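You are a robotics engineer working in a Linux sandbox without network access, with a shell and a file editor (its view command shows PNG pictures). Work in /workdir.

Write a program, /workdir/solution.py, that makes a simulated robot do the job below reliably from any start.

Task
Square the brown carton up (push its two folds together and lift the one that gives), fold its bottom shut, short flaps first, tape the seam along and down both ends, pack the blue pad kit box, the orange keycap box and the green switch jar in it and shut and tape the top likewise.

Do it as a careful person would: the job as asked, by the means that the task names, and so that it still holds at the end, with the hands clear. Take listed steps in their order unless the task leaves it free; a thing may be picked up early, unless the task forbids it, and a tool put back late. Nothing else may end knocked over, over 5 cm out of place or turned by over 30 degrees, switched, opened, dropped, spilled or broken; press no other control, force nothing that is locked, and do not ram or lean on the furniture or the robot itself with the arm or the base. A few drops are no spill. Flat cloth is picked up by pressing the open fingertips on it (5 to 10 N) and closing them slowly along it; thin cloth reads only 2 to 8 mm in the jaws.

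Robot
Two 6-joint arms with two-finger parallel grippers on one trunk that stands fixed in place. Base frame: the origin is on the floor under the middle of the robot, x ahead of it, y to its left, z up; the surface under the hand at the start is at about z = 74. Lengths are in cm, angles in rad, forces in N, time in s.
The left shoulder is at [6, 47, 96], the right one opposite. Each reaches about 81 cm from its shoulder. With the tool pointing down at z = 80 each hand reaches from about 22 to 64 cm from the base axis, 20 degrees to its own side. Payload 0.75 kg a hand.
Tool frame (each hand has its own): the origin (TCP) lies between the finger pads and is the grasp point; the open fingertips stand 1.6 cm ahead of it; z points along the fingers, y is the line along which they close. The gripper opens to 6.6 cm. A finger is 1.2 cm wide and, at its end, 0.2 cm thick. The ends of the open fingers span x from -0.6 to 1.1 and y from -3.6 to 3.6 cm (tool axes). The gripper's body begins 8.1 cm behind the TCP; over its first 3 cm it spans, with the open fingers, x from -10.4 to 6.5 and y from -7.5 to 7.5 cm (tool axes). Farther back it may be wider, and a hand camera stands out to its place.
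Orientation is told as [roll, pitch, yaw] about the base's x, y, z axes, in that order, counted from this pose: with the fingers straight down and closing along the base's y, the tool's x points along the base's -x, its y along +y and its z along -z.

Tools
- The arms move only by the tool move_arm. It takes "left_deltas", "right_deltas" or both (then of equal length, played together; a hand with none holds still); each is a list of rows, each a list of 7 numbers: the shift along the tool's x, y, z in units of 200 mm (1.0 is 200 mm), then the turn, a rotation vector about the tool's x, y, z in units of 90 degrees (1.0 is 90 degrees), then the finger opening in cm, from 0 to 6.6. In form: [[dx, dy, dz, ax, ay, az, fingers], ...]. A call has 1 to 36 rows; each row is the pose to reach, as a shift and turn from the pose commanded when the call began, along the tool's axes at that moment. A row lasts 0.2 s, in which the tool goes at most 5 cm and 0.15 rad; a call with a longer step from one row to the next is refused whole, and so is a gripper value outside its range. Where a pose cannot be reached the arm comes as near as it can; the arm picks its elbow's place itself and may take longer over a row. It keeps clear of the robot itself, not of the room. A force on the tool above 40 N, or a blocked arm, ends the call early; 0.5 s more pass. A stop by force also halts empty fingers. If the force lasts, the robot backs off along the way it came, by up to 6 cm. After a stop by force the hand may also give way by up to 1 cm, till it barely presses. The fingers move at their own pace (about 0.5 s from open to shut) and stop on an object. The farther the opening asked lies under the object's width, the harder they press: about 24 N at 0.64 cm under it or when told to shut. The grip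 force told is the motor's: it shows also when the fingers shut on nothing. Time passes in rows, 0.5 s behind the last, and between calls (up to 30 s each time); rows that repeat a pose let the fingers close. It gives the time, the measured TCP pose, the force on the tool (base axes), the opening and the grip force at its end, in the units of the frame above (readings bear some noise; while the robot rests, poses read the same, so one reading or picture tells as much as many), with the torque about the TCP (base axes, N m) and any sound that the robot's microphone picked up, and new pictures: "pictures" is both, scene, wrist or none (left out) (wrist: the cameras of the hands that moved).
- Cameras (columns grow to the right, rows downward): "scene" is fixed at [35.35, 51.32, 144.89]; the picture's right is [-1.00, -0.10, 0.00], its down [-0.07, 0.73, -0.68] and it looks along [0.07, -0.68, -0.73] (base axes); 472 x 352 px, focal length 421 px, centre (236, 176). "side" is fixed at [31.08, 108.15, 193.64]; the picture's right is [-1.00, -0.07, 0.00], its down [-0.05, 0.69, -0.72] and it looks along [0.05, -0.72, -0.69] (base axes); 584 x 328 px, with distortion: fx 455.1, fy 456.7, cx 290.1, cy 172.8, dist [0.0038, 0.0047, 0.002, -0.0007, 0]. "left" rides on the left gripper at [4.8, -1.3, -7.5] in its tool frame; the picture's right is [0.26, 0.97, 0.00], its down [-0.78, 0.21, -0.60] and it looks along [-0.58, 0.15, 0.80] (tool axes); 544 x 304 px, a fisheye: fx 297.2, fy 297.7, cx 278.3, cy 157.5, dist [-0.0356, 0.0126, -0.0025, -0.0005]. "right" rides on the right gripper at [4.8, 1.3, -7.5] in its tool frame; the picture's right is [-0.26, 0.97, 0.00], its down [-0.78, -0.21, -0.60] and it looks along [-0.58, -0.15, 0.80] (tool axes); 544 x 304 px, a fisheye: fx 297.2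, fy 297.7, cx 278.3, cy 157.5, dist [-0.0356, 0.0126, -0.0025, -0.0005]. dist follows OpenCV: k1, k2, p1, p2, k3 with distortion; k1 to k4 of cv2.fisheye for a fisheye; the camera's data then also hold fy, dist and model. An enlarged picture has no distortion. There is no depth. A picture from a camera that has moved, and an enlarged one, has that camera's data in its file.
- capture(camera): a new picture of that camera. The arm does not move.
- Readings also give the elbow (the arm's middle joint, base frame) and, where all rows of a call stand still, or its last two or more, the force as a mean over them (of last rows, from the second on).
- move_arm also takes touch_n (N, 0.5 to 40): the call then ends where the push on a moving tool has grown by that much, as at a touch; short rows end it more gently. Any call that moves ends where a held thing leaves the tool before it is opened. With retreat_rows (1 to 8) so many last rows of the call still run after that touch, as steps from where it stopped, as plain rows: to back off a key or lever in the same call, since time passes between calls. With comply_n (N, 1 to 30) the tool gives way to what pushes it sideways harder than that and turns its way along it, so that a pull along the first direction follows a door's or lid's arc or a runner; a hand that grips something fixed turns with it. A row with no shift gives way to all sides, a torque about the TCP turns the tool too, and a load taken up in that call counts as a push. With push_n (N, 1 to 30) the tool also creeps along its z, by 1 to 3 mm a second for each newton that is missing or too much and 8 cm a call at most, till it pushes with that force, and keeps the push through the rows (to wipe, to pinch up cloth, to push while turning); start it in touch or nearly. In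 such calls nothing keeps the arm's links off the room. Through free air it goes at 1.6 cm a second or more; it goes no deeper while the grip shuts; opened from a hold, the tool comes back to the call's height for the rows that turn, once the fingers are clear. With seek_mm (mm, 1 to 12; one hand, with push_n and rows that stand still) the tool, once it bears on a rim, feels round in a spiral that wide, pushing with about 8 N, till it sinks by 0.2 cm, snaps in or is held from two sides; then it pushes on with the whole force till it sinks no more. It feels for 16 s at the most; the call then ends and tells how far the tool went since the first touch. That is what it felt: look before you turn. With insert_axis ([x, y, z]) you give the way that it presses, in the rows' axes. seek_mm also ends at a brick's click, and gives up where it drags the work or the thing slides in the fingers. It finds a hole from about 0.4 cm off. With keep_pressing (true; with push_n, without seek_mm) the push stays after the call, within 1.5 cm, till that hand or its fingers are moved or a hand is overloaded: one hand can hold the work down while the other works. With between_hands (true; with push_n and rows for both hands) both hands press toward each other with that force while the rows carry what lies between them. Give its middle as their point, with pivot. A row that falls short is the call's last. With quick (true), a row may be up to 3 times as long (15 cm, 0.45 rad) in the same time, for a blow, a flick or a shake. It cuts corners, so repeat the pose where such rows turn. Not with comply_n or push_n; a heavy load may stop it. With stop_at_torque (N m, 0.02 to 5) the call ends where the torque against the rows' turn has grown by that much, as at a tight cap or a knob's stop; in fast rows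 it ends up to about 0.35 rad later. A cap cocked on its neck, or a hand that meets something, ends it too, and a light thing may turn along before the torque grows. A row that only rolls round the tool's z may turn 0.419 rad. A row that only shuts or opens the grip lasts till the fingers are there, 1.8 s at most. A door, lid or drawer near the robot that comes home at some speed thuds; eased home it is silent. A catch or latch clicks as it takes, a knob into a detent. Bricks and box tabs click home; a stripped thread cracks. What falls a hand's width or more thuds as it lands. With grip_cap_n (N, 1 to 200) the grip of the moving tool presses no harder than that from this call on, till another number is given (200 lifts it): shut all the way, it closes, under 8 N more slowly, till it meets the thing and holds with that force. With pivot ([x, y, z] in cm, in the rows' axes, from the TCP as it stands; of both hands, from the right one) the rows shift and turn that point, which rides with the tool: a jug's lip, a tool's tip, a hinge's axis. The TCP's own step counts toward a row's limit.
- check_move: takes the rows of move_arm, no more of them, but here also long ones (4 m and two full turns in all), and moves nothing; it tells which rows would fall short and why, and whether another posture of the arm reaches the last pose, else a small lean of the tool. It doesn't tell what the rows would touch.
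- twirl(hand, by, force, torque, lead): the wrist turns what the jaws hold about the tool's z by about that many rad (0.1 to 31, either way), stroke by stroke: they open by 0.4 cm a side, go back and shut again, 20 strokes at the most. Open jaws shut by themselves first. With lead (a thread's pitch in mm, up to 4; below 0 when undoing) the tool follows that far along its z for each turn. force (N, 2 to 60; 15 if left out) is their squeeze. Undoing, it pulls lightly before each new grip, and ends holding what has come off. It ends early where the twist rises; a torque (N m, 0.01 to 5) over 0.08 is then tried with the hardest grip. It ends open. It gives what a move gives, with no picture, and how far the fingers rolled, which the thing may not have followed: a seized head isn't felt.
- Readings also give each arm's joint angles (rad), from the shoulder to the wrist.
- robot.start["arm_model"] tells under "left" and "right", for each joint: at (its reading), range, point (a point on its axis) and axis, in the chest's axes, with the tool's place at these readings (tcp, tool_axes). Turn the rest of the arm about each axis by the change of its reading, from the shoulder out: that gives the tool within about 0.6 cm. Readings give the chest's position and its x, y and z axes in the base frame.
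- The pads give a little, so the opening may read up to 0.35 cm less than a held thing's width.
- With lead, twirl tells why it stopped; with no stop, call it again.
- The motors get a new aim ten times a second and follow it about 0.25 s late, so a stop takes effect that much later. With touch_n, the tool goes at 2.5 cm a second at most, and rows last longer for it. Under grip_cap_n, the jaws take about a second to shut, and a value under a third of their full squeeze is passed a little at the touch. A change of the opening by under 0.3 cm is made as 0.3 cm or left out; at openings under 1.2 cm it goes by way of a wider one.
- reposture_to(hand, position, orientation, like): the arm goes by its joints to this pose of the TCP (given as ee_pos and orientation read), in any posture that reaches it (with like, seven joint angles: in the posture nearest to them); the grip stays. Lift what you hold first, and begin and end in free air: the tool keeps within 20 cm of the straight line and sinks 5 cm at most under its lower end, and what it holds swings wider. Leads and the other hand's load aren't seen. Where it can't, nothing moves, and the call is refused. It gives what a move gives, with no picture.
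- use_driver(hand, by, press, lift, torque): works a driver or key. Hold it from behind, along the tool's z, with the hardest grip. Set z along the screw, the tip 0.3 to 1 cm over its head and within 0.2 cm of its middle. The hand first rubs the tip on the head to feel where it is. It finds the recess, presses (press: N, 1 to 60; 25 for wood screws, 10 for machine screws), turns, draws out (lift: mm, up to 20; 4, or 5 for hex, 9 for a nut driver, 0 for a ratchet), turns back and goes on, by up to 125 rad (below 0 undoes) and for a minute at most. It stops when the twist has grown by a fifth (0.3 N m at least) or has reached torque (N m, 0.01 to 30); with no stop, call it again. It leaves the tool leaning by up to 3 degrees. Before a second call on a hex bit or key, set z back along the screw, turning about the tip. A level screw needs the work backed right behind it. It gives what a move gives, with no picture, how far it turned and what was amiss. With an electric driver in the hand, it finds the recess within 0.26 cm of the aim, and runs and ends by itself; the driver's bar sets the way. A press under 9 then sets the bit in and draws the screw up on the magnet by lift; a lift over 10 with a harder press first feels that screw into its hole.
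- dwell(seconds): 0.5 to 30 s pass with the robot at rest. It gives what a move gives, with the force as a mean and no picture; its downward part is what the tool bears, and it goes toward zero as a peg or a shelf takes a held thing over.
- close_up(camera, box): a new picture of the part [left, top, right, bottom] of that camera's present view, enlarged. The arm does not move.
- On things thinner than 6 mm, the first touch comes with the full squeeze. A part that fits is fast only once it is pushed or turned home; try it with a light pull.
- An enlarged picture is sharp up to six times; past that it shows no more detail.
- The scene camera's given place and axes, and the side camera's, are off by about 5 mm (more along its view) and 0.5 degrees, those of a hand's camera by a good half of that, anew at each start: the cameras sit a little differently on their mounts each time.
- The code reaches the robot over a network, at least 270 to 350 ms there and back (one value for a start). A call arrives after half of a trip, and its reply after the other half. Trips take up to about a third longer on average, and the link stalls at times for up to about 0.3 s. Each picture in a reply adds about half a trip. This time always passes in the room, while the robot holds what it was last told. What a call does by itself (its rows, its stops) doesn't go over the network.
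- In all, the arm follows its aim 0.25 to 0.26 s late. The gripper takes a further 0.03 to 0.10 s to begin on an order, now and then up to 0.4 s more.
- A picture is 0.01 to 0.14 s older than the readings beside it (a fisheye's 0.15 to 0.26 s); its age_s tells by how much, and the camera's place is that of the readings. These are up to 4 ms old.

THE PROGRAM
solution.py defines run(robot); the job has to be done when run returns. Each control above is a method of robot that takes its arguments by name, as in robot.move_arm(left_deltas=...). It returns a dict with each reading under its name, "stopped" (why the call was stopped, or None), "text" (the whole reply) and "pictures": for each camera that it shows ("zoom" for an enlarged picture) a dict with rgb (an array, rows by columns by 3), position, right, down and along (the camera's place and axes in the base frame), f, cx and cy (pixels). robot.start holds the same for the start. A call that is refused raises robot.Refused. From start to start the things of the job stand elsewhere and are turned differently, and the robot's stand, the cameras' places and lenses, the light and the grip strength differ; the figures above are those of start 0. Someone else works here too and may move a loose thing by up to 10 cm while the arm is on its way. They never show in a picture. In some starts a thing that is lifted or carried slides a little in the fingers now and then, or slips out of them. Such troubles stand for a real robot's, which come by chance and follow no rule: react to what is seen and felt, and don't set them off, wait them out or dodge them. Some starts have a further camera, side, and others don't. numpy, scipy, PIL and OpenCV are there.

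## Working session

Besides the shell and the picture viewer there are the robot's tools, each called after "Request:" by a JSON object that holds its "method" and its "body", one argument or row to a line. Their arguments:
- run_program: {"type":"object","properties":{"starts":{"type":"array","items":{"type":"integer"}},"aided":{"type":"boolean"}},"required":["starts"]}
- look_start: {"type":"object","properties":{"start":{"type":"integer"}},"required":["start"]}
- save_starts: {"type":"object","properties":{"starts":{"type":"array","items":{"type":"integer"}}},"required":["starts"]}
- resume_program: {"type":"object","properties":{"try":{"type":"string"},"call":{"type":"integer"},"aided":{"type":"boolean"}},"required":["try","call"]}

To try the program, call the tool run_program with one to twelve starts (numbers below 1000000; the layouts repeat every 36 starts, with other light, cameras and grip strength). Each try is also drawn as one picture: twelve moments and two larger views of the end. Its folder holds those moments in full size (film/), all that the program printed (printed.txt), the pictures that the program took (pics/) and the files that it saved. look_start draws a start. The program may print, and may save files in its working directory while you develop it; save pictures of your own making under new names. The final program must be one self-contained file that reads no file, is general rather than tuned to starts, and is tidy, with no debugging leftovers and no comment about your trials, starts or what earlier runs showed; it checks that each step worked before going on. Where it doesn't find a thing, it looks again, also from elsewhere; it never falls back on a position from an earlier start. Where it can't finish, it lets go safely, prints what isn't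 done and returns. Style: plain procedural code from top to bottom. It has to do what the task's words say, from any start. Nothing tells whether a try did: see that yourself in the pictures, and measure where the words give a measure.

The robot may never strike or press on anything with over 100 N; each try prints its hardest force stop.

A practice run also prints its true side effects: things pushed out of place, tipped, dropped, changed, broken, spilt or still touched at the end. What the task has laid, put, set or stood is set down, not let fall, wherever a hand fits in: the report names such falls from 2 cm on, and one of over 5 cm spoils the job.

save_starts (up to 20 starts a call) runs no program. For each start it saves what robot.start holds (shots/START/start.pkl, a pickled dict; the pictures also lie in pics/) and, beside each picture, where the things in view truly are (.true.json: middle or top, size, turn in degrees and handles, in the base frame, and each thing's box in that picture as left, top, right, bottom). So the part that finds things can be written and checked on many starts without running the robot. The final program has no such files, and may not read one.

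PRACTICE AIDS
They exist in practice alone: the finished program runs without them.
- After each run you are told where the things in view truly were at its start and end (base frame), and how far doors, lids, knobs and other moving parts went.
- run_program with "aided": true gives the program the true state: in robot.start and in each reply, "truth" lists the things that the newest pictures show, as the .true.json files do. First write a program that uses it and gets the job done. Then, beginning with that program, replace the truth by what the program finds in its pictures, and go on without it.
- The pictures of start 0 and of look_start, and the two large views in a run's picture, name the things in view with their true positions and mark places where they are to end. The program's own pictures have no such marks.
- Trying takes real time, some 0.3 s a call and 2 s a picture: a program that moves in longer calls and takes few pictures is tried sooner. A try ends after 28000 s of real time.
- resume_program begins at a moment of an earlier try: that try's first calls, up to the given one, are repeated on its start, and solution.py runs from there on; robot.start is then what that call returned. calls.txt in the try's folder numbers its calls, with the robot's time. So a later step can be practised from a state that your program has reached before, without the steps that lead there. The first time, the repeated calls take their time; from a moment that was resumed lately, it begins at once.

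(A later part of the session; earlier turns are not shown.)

View /workdir/v/m.png

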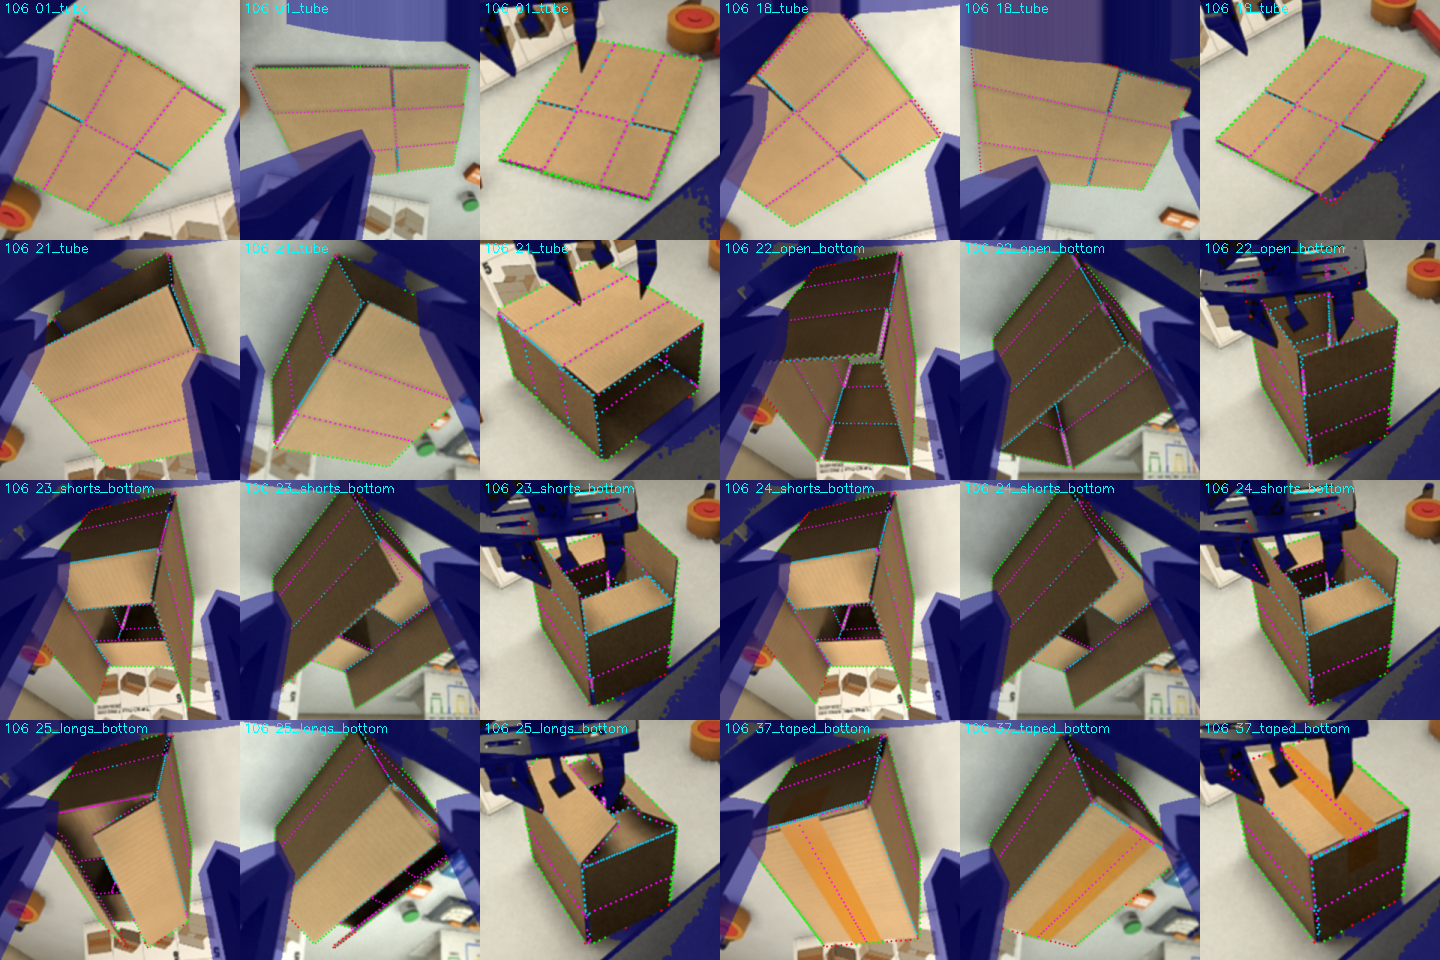

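```bash
cd /workdir; ls; wc -l src/*.py; cat src/a_motion.py
```

```text
__pycache__
build.py
calib.py
cstat.py
dev.py
dm.py
dry.py
last.sh
lg.sh
lib.py
mont.py
pics
rect.py
runs
scan.py
search.py
search2.py
search3.py
shots
solution.py
src
start0
t1.py
t2.py
topview.py
v
vt.py
  281 src/a_motion.py
  131 src/b_truth.py
  210 src/b_vision.py
  735 src/c_job.py
   41 src/d_main.py
   61 src/devhead.py
   21 src/t_probe.py
   18 src/t_x.py
 1498 total
import cv2
import numpy as np
from scipy.optimize import least_squares
from scipy.spatial import ConvexHull
from scipy.spatial.transform import Rotation as Rot

TABLE = 74.0
OPEN = 6.6
HANDS = ('left', 'right')
SIDE = {'left': 1, 'right': -1}
UP = np.array([0.0, 0.0, 1.0])
DOWN_AXES = np.diag([-1.0, 1.0, -1.0])
LAG = np.array([0.0045, 0.007, 0.008, 0.003, 0.002, 0.002])
LOW = np.array([-3.05, -1.815, 0.035, -3.05, 0.0, -3.05])
HIGH = np.array([3.05, 1.22, 3.1, 3.05, 2.2, 3.05])
REACH = 58.5
HAND_HULL = np.array([(x, y, z) for x in (-6, -11.3) for y in (-2.2, 2.2) for z in (-9.5, -13.8)]
                     + [(x, y, z) for x in (-2, 2) for y in (-7.5, 7.5) for z in (-8.1, -11.3)]
                     + [(6.3, y, z) for y in (-2, 2) for z in (-7.3, -9.4)] + [(0, 0, 1.6)])
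S = {}


class Failed(Exception):
    """A step that could not be done."""


# ---------------------------------------------------------------- geometry

def vec(*a):
    return np.array(a, float)


def unit(v):
    v = np.asarray(v, float)
    return v / np.linalg.norm(v)


def at(p, z):
    return vec(p[0], p[1], z)


def sin(deg):
    return np.sin(np.radians(deg))


def cos(deg):
    return np.cos(np.radians(deg))


def tan(deg):
    return np.tan(np.radians(deg))


def way(deg):
    return vec(cos(deg), sin(deg), 0)


def heading(v):
    return np.degrees(np.arctan2(v[1], v[0]))


def wrap(deg, period=360):
    return (deg + period / 2) % period - period / 2


def turn(axis, deg):
    return Rot.from_rotvec(unit(axis) * np.radians(deg)).as_matrix()


def axes(z, x):
    z = unit(z)
    y = unit(np.cross(z, x))
    return np.column_stack([np.cross(y, z), y, z])


def tip(p, r, g=None, y=0.0):
    """The way point that puts the fingers' end, y across from their middle, at p."""
    return p - r @ vec(0.4, y, 1.6), r, g


def blend(a, b, t):
    return a[0] + t * (b[0] - a[0]), a[1] @ Rot.from_rotvec(t * Rot.from_matrix(a[1].T @ b[1]).as_rotvec()).as_matrix()


def gap(a, b):
    return np.linalg.norm(a[0] - b[0]), Rot.from_matrix(a[1].T @ b[1]).magnitude()


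# ---------------------------------------------------------------- arms

def shoulder(hand):
    return vec(6, 47 * SIDE[hand], 96)


def forward(hand, q):
    """The tool's pose at these angles of waist, shoulder, elbow, forearm, wrist and tool."""
    base = Rot.from_euler('Z', -SIDE[hand] * q[0])
    fore = base * Rot.from_euler('Y', q[1] + q[2] - np.pi / 2)
    m = (fore * Rot.from_euler('XYX', [-SIDE[hand] * q[3], q[4], -SIDE[hand] * q[5]])).as_matrix()
    upper = (base * Rot.from_euler('Y', q[1] + 0.196)).apply(vec(0, 0, 30.58))
    return shoulder(hand) + upper + fore.apply(vec(30, 0, 0)) + 20 * m[:, 0], np.column_stack([-m[:, 2], m[:, 1], m[:, 0]])


def stretch(hand, p, r):
    return np.linalg.norm(p - 20 * r[:, 2] - shoulder(hand))


def joints(hand, p, r):
    w = p - 20 * r[:, 2] - shoulder(hand)
    az = np.arctan2(w[1], w[0])
    a, b = 30.58, 30.0
    d = min(np.linalg.norm(w), a + b - 1e-3)
    lean = np.pi / 2 - np.arcsin(unit(w)[2]) - np.arccos((a * a + d * d - b * b) / (2 * a * d))
    bend = np.pi - np.arccos((a * a + b * b - d * d) / (2 * a * b))
    fore = Rot.from_euler('ZY', [az, lean + bend - np.pi / 2]).as_matrix()
    q = Rot.from_matrix(fore.T @ np.column_stack([r[:, 2], r[:, 1], -r[:, 0]])).as_euler('XYX')
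    return vec(-SIDE[hand] * az, lean - 0.196, bend + 0.196, -SIDE[hand] * q[0], q[1], -SIDE[hand] * q[2])


def reachable(hand, p, r, margin=0.1):
    q, hull = joints(hand, p, r), p + HAND_HULL @ r.T
    off_platform = np.all((hull[:, 0] > 21) | (hull[:, 2] > 85))
    return bool(stretch(hand, p, r) <= REACH and off_platform and np.all((q > LOW + margin) & (q < HIGH - margin)))


def within_reach(hand, p, r):
    """The pose, leant toward the arm's shoulder as far as it has to be."""
    axis = np.cross(UP, shoulder(hand) - p)
    return next((p, turn(axis, lean) @ r) for lean in range(0, 41, 2) if stretch(hand, p, turn(axis, lean) @ r) < REACH or lean == 40)


def pose(hand):
    return reading(S['reply'], hand)


def reading(reply, hand):
    return vec(*reply[hand + '_ee_pos']), Rot.from_euler('xyz', reply[hand + '_orientation']).as_matrix() @ DOWN_AXES


def opening(hand):
    return S['reply'][hand + '_opening']


def lead(hand, p, r):
    """The command that brings the soft arm to this pose: each joint is led by the lag of its friction."""
    q = joints(hand, p, r)
    S['sense'][hand] = np.clip(S['sense'][hand] + (q - joints(hand, *S['aim'][hand])) / 0.003, -1, 1)
    S['aim'][hand] = (p, r)
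    a, b = forward(hand, q), forward(hand, q + LAG * S['sense'][hand] + S['bias'][hand])
    S['cmd'][hand] = (p + b[0] - a[0], b[1] @ a[1].T @ r)
    return S['cmd'][hand]


def move(left=None, right=None, step=3.0, spin=0.11, **options):
    """Plays way points (position, axes, opening; None keeps a value) in step; tells why it stopped, if it did."""
    paths = {h: p if isinstance(p, list) else [p] for h, p in zip(HANDS, (left, right)) if p is not None}
    rows = {h: [] for h in paths}
    last = {h: (*S['aim'][h], S['grip'][h]) for h in paths}
    for i in range(max(map(len, paths.values()))):
        goal = {}
        for h, path in paths.items():
            point = (*path[min(i, len(path) - 1)], None)
            goal[h] = tuple(last[h][k] if point[k] is None else point[k] for k in range(3))
        gaps = np.max([gap(last[h], goal[h]) for h in paths], axis=0)
        n = int(max(1, np.ceil(gaps[0] / step - 1e-6), np.ceil(gaps[1] / spin - 1e-6)))
        for h in paths:
            rows[h] += [(*blend(last[h], goal[h], k / n), goal[h][2]) for k in range(1, n + 1)]
        last = goal
    for i in range(0, max(map(len, rows.values())), 36):
        deltas = {h + '_deltas': [] for h in paths}
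        for h in paths:
            p0, r0 = S['cmd'][h]
            for p, r, S['grip'][h] in rows[h][i:i + 36]:
                p, r = lead(h, p, r)
                row = np.r_[r0.T @ (p - p0) / 20, Rot.from_matrix(r0.T @ r).as_rotvec() / (np.pi / 2), S['grip'][h]]
                deltas[h + '_deltas'].append(row.tolist())
        reply = S['reply'] = S['robot'].move_arm(**deltas, **options)
        if reply['stopped'] or 'out of reach' in reply['text']:
            for h in paths:
                S['aim'][h], S['sense'][h] = pose(h), np.zeros(6)
                lead(h, *pose(h))
            return reply['stopped'] or 'out of reach'
    return None


def shifted(hand, by, g=None):
    p, r = S['aim'][hand]
    return p + by, r, g


def fingers(g, hands, **options):
    move(**{h: [(None, None, g)] * 2 for h in hands}, **options)


def wait(seconds):
    while seconds > 0:
        S['reply'] = S['robot'].dwell(seconds=float(np.clip(seconds, 0.5, 30)))
        seconds -= 30


def swing(hand, p, r, g=None):
    """A path through free air on which the joints turn evenly."""
    a, b = joints(hand, *S['aim'][hand]), joints(hand, p, r)
    return [(*forward(hand, a + t * (b - a)), g) for t in np.linspace(0, 1, 7)[1:]]


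def travel(**goals):
    return move(**{h: swing(h, *goal) for h, goal in goals.items()}, step=3.8)


def reposture(hand, p, r):
    """Goes by the joints; afterwards the commanded pose is known exactly."""
    S['aim'][hand], S['sense'][hand] = (p, r), np.zeros(6)
    p, r = lead(hand, p, r)
    try:
        S['reply'] = S['robot'].reposture_to(hand=hand, position=p.tolist(), like=np.insert(joints(hand, p, r), 2, 0).tolist(),
                                             orientation=Rot.from_matrix(r @ DOWN_AXES).as_euler('xyz').tolist())
    except S['robot'].Refused:
        S['aim'][hand] = pose(hand)
        lead(hand, *pose(hand))


def settle(hands=HANDS):
    """In free air: trims each arm's sag until it rests where it is aimed."""
    for _ in range(3):
        off = [h for h in hands if gap(pose(h), S['aim'][h])[0] > 0.15]
        if not off:
            return
        for h in off:
            miss = np.clip(joints(h, *S['aim'][h]) - joints(h, *pose(h)), -0.015, 0.015) * vec(1, 1, 1, 0, 1, 0)
            back = miss * S['sense'][h] < 0
            S['bias'][h] = np.clip(S['bias'][h] + np.where(back, 0.5, 0.9) * miss, -0.04, 0.04)
            S['sense'][h] = np.where(back & (abs(miss) > 0.002), np.sign(miss), S['sense'][h])
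        move(**{h: (None, None) for h in off})


def held_up(hand):
    """How far the hand is kept above its aim."""
    return pose(hand)[0][2] - S['aim'][hand][0][2]


def bear_down(hands, press, most=3.5):
    """Lowers the hands in small steps until they no longer follow and are kept up by press; tells whether they are."""
    lag = dict.fromkeys(hands, 0.5)
    for _ in range(int(most / 0.25)):
        before = {h: pose(h)[0][2] for h in hands if held_up(h) - lag[h] < press}
        if not before or move(**{h: shifted(h, -0.25 * UP) for h in before}):
            return True
        lag.update({h: held_up(h) for h in before if before[h] - pose(h)[0][2] > 0.13})
    return False


def go_clear(**goals):
    """Lifts the hands above everything on the table and takes them, open, to these poses."""
    low = {h: within_reach(h, at(S['aim'][h][0], 104), S['aim'][h][1]) for h in goals if S['aim'][h][0][2] < 103}
    if low:
        move(**low)
    travel(**{h: (*goal, OPEN) for h, goal in goals.items()})
    for h in goals:
        reposture(h, *goals[h])


def rest(*hands):
    go_clear(**{h: (vec(27, 30 * SIDE[h] - 3, 108), axes(-UP, way(150 * SIDE[h]))) for h in hands})


def look_pose(hand, eye, target):
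    """The pose that has the hand's camera at eye, with the target between its open fingers."""
    place, lens = S['mount'][hand]
    r = axes(target - eye, -UP) @ axes(lens[:, 2] - 0.14 * lens[:, 1], vec(1, 0, 0)).T
    return eye - r @ place, r


def begin(robot):
    S.update(robot=robot, reply=robot.start, white={}, cmd={}, aim={}, grip={}, sense={}, bias=dict.fromkeys(HANDS, vec(0, -0.002, -0.006, 0, 0, 0)), mount={})
    for h in HANDS:
        (p, r), picture = pose(h), robot.start['pictures'][h]
        S['mount'][h] = (r.T @ (picture['position'] - p), r.T @ np.column_stack([picture[k] for k in ('right', 'down', 'along')]))
    for h in HANDS:
        S['grip'][h] = float(np.clip(opening(h), 0, OPEN))
        reposture(h, pose(h)[0], DOWN_AXES)
```

```bash
cd /workdir; cat src/devhead.py src/b_truth.py src/d_main.py; cat build.py
```

```text
import os, glob, pickle
from PIL import Image
np.set_printoptions(precision=1, suppress=True, linewidth=200)
DEV = {'n': 0, 'log': None, 'cam': {}, 'warn': set()}
def log(*a):
    if DEV['log'] is None: DEV['log'] = open('log.txt', 'w')
    print(*a, file=DEV['log'], flush=True)
def save(pic, name):
    DEV['n'] += 1
    Image.fromarray(pic['rgb']).save(f"s{DEV['n']:02d}_{str(name).replace(' ','_')}.png")
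def zoom(name, p, half=25, cam='side'):
    rb = S['robot']
    if not S.get('side', 1): cam = 'scene'
    if cam not in DEV['cam']: DEV['cam'][cam] = rb.capture(camera=cam)['pictures'][cam]
    c = DEV['cam'][cam]; d = np.asarray(p, float) - c['position']; z = d @ c['along']
    u = np.array([c['cx'] + c['f'] * (d @ c['right']) / z, c['cy'] + c['f'] * (d @ c['down']) / z]); H, W = c['rgb'].shape[:2]
    h = min(half * c['f'] / z, H / 2); w = h * W / H
    u[0] = np.clip(u[0], w, W - w); u[1] = np.clip(u[1], h, H - h)
    save(rb.close_up(camera=cam, box=[int(u[0] - w), int(u[1] - h), int(u[0] + w), int(u[1] + h)])['pictures']['zoom'], name)
def shot(name, cam):
    r = S['robot'].capture(camera=cam); save(r['pictures'][cam], name); return r
def st(name='', hands=HANDS):
    r = S['reply']
    for h in hands:
        p, R = pose(h)
        log(f"  {name} {h[0]} p={p} err={p - S['aim'][h][0]} F={np.round(r[h + '_ft_force'])} o={r[h + '_opening']} g={r[h + '_grasp_force']}")
class Spy:
    def __init__(s, rb): s.rb = rb; s.start = rb.start; s.Refused = rb.Refused; s.n = 0
    def __getattr__(s, name):
        f = getattr(s.rb, name)
        def g(**k):
            s.n += 1
            r = f(**k)
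            for l in (r.get('text') or '').split('\n'):
                if 'out of reach' in l or 'heard' in l or 'left the' in l: log('  TEXT', s.n, l[:160])
            if r.get('stopped'): log('  STOPPED', s.n, r['stopped'][:110])
            return r
        return g
def mark(name):
    os.makedirs('state', exist_ok=True)
    pickle.dump({k: v for k, v in S.items() if k != 'robot'} | {'reply': {a: b for a, b in S['reply'].items() if a != 'pictures'}}, open(f"state/{S['robot'].n}.pkl", 'wb'))
    log(f"== {name} call {S['robot'].n} t={S['reply']['clock']:.0f}")
def start(robot, run=None, call=0):
    rb = Spy(robot)
    if run is None: begin(rb); S['side'] = 'side' in rb.start['pictures']
    else:
        S.update(pickle.load(open(glob.glob(f'/workdir/runs/{run}*/state/{call}.pkl')[0], 'rb'))); S['robot'] = rb; rb.n = call
    return rb
HULL = np.array([(x, y, z) for x in (-6, -11.3) for y in (-2.2, 2.2) for z in (-9.5, -13.8)] + [(x, y, z) for x in (-2, 2) for y in (-7.5, 7.5) for z in (-8.1, -11.3)]
    + [(6.3, y, z) for y in (-2, 2) for z in (-7.3, -9.4)] + [(0, 0, 1.6)] + [(x, y, z) for x in (-2.3, 2.3) for y in (-2.3, 2.3) for z in (-15, -22)])
def platform(h, p, r):
    P = p + HULL @ r.T
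    return np.maximum(P[:, 0] - 20.5, P[:, 2] - 84).min()
_lead = lead
def lead(h, p, r):
    q, d = joints(h, p, r), stretch(h, p, r)
    bad = [i for i in range(6) if q[i] < LOW[i] + .05 or q[i] > HIGH[i] - .05] + (['far'] if d > 59.3 else [])
    bad += ['body'] if platform(h, p, r) < 0 else []
    key = (h, tuple(bad), S['robot'].n)
    if bad and key not in DEV['warn']: DEV['warn'].add(key); log('  LIMIT', S['robot'].n, h, bad, p, np.round(q, 2).tolist(), round(d, 1))
    return _lead(h, p, r)


# ---------------------------------------------------------------- truth stubs (dev)
def things(cams=('side', 'scene')):
    T = {}
    for cam in cams:
        if cam == 'side' and not S.get('side', 1): continue
        try:
            r = S['robot'].capture(camera=cam)
        except Exception:
            continue
        T.update({t['name']: t for t in r.get('truth') or []})
    S.setdefault('T', {}).update(T)
    return T


def box_truth(T):
    g = lambda n: T.get('brown carton ' + n)
    us = [s * vec(*g(n)['axis']) for n, s in (('front bottom flap', -1), ('front top flap', 1), ('back bottom flap', 1), ('back top flap', -1)) if g(n)]
    ws = [-vec(*g(n)['axis']) for n in ('left wall', 'back wall', 'right wall') if g(n)]
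    u = unit(np.sum(us, 0)); w = unit(ws[0]); n = np.cross(u, w); th = shear(T)
    side = 15 * cos(th) * u + 15 * sin(th) * n
    if 'brown carton' in T: c = vec(*T['brown carton']['centre']) + 0.175 * n + side / 2
    elif g('back wall'): c = vec(*g('back wall')['centre']) - 0.175 * n - side / 2
    elif g('left wall'): c = vec(*g('left wall')['centre']) + 11.175 * u
    else: c = vec(*g('right wall')['centre']) - 11.175 * u
    return c, u, n, w


def shear(T):
    for k, f in (('left wall', 0), ('right wall', 0), ('back wall', 180)):
        if 'brown carton ' + k in T: return abs(f - T['brown carton ' + k]['now'])


def note(name, pic=None, half=22):
    T = things(); s = f"{name}: t={S['reply']['clock']:.0f} "
    try:
        c, u, n, w = box_truth(T); s += f"c={c} az={heading(u):.0f} w={w} "
    except Exception: c = vec(36, -5, 85)
    for k, t in sorted(T.items()):
        if 'now' in t and ('flap' in k and abs(t['now']) > 2 or 'left wall' in k):
            x = k.split()[2:]; s += f"{x[0][:2]}{x[1][0].upper()}={t['now']:.0f} "
    log(s)
    if pic: zoom(name, c + 3 * UP if pic is True else pic, half, 'side')


def find_flat(c):
    return find_tube(c)[:2]


def find_tube(c):
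    dump('tube', look_at(c + vec(0, -5, 0), 3))
    for cams in (('side', 'scene'), ('side', 'scene', 'left', 'right')):
        try:
            T = things(cams); c, u, n, w = box_truth(T); th = shear(T)
            return at(c, TABLE) - 7.5 * cos(th) * u, unit(at(u, 0)), th
        except Exception as e: log('truth?', e)


def snap(*cams):
    return {cam: S['robot'].capture(camera=cam)['pictures'][cam] for cam in cams}


def dump(name, pics):
    T = things(('side', 'scene') + tuple(k for k in pics if k != 'scene'))
    os.makedirs('data', exist_ok=True); DEV['d'] = DEV.get('d', 0) + 1
    pickle.dump(dict(name=name, pics=pics, truth=T, pose={h: pose(h) for h in HANDS}, aim=dict(S['aim']), gun=S.get('gun'), edge=S.get('edge'), call=S['robot'].n,
                     opening={h: opening(h) for h in HANDS}, mount=S['mount']), open(f"data/{DEV['d']:02d}_{name}.pkl", 'wb'))


def find_standing(c, near, top, name):
    dump(name + ('_bottom' if top > 88 else '_top'), look_at(c, top - TABLE - 5))
    T = things(('side', 'scene', 'left', 'right')); c, u, n, w = box_truth(T)
    f = way(heading(near) + wrap(heading(u) - heading(near), 180))
    need(abs(w[2]) > 0.98 and (w[2] < 0) == (top > 88), 'not standing')
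    return at(c, TABLE), f, flap_truth(T, f)


def flap_truth(T, f):
    c, u, n, w = box_truth(T); end = 'bottom' if w[2] < 0 else 'top'; s = np.sign(u @ f); t = np.sign(n @ np.cross(UP, f))
    names = ['left', 'right'][::int(s)] + ['back', 'front'][::int(t)]
    return np.array([(T.get(k) or S['T'].get(k) or {'now': 0})['now'] for k in (f'brown carton {x} {end} flap' for x in names)], float)


def find_item(name, pics, tag):
    dump(tag, pics)
    t = S['T'][name]
    S['items'][name] = at(t['centre'], TABLE), way(t['yaw'])
    return S['items'][name]


def look_for_item(name):
    p = S['items'][name][0]
    go_clear(left=look_pose('left', vec(max(p[0] - 16, 18), max(p[1], 10) + 8, TABLE + 36), p))
    find_item(name, snap('left', 'scene'), 'look_' + name.split()[0])


def find_gun():
    t = things(('right', 'side', 'scene')).get('red tape gun') or S['T'].get('red tape gun')
    for p in ((30, -42, 108), (28, -55, 108), (36, -50, 108), (42, -45, 108)):
        if t is None:
            travel(right=(vec(*p), DOWN_AXES, OPEN))
            t = things(('right',)).get('red tape gun')
    t = t or S['T']['red tape gun']
    return at(t['centre'], TABLE), way(t['yaw'])


def need(ok, what):
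    if not ok:
        raise Failed(what)


def flaps(*names):
    T = things(); end = 'bottom' if box_truth(T)[3][2] < 0 else 'top'
    return [T[k]['now'] for k in (f'brown carton {n} {end} flap' for n in names) if k in T] or [90]


def flap_note(step, place):
    """Where the outer fingertips are on the real carton: inward of the hinge, along the hinge, above it."""
    c0, f0, top, long = place
    T = things(); c, u, n, w = box_truth(T); f = way(heading(f0) + wrap(heading(u) - heading(f0), 180)); l = np.cross(UP, f)
    end = 'bottom' if w[2] < 0 else 'top'
    s = f"   {[round(v[0]) for v in step.values()]} dc=({(c - c0) @ f0:.1f},{(c - c0) @ np.cross(UP, f0):.1f}) daz={heading(f) - heading(f0):.0f} sh={shear(T):.0f}" + (f' tip={np.degrees(np.arccos(abs(w[2]))):.0f}' if abs(w[2]) < .999 else '')
    for h in step:
        inward = -SIDE[h] * l if long else SIDE[h] * f
        k = min((k for k in T if k.endswith(end + ' flap') and (k.split()[2] in ('front', 'back')) == long), key=lambda k: (vec(*T[k]['centre']) - c) @ inward, default=None)
        p, r = pose(h); e = p - S['aim'][h][0]
        q = p + r @ vec(0.4, -np.sign(r[:, 1] @ inward) * opening(h) / 2, 1.6) - (at(c, top - BOARD * (1 if long else 2)) - (WIDTH if long else LENGTH) / 2 * inward)
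        x, z = q @ inward, q[2]
        s += f" | {h[0]} {T[k]['now'] if k else 999:.0f} tip r={np.hypot(x, z):.1f} a={np.degrees(np.arctan2(x, z)):.0f} s={q @ np.cross(UP, inward):.1f} e=({e @ inward:.1f},{e @ np.cross(UP, inward):.1f},{e[2]:.1f}) o={opening(h):.1f}"
    log(s)


def run(robot):
    robot = start(robot)
    try:
        job()
    except Exception as e:
        import traceback
        log('FAILED', e if isinstance(e, Failed) else traceback.format_exc()[-700:])


EDGES = [23,28,18,18,28,18,28,18,18,23,23,19,23,23,28,23,23,23,28,33,19,18,23,26,18,28,18,23,23,18,28,18,18,18,23,23]


def job():
    S['edge'] = S.get('edge') or EDGES[int(os.getcwd().split('start')[-1]) % 36]
    c, u = find_flat(vec(41, -9, TABLE))
    go_clear(left=look_pose('left', vec(21, 27, 120), vec(42, 10, TABLE)), right=look_pose('right', vec(24, -40, 118), vec(46, -46, TABLE)))
    dump('survey1', snap('left', 'right', 'scene'))
    go_clear(left=look_pose('left', vec(24, 36, 120), vec(44, 28, TABLE)), right=look_pose('right', vec(22, -18, 118), vec(33, -18, TABLE)))
    dump('survey2', snap('left', 'right', 'scene'))
    gun, nose = find_gun()
    S['items'] = {n: (at(S['T'][n]['centre'], TABLE), way(S['T'][n]['yaw'])) for n in ITEMS}
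    goal = squaring_place(gun, nose)
    rest('right')
    clear_room(work_room(c, u, goal), outline(c, u, -11, 26, -13, 13))
    mark('cleared')
    c, u, angle = square(c, u, goal)
    rest('left')
    stand_up(c, u, angle)
    note('standing'); mark('standing')
    flip(*close_end('bottom', *stand_ready('bottom')))
    note('flipped'); mark('flipped')
    place = stand_ready('top')
    spread_longs(*place)
    mark('spread')
    for name in ITEMS:
        pack(name, place)
    note('packed', True, 14); mark('packed')
    close_end('top', *place)
    log('DONE')
import sys
parts=sys.argv[1:] or ['a_motion','devhead','b_truth','c_job','d_main']
open('/workdir/solution.py','w').write(''.join(open(f'/workdir/src/{p}.py').read() for p in parts))
```

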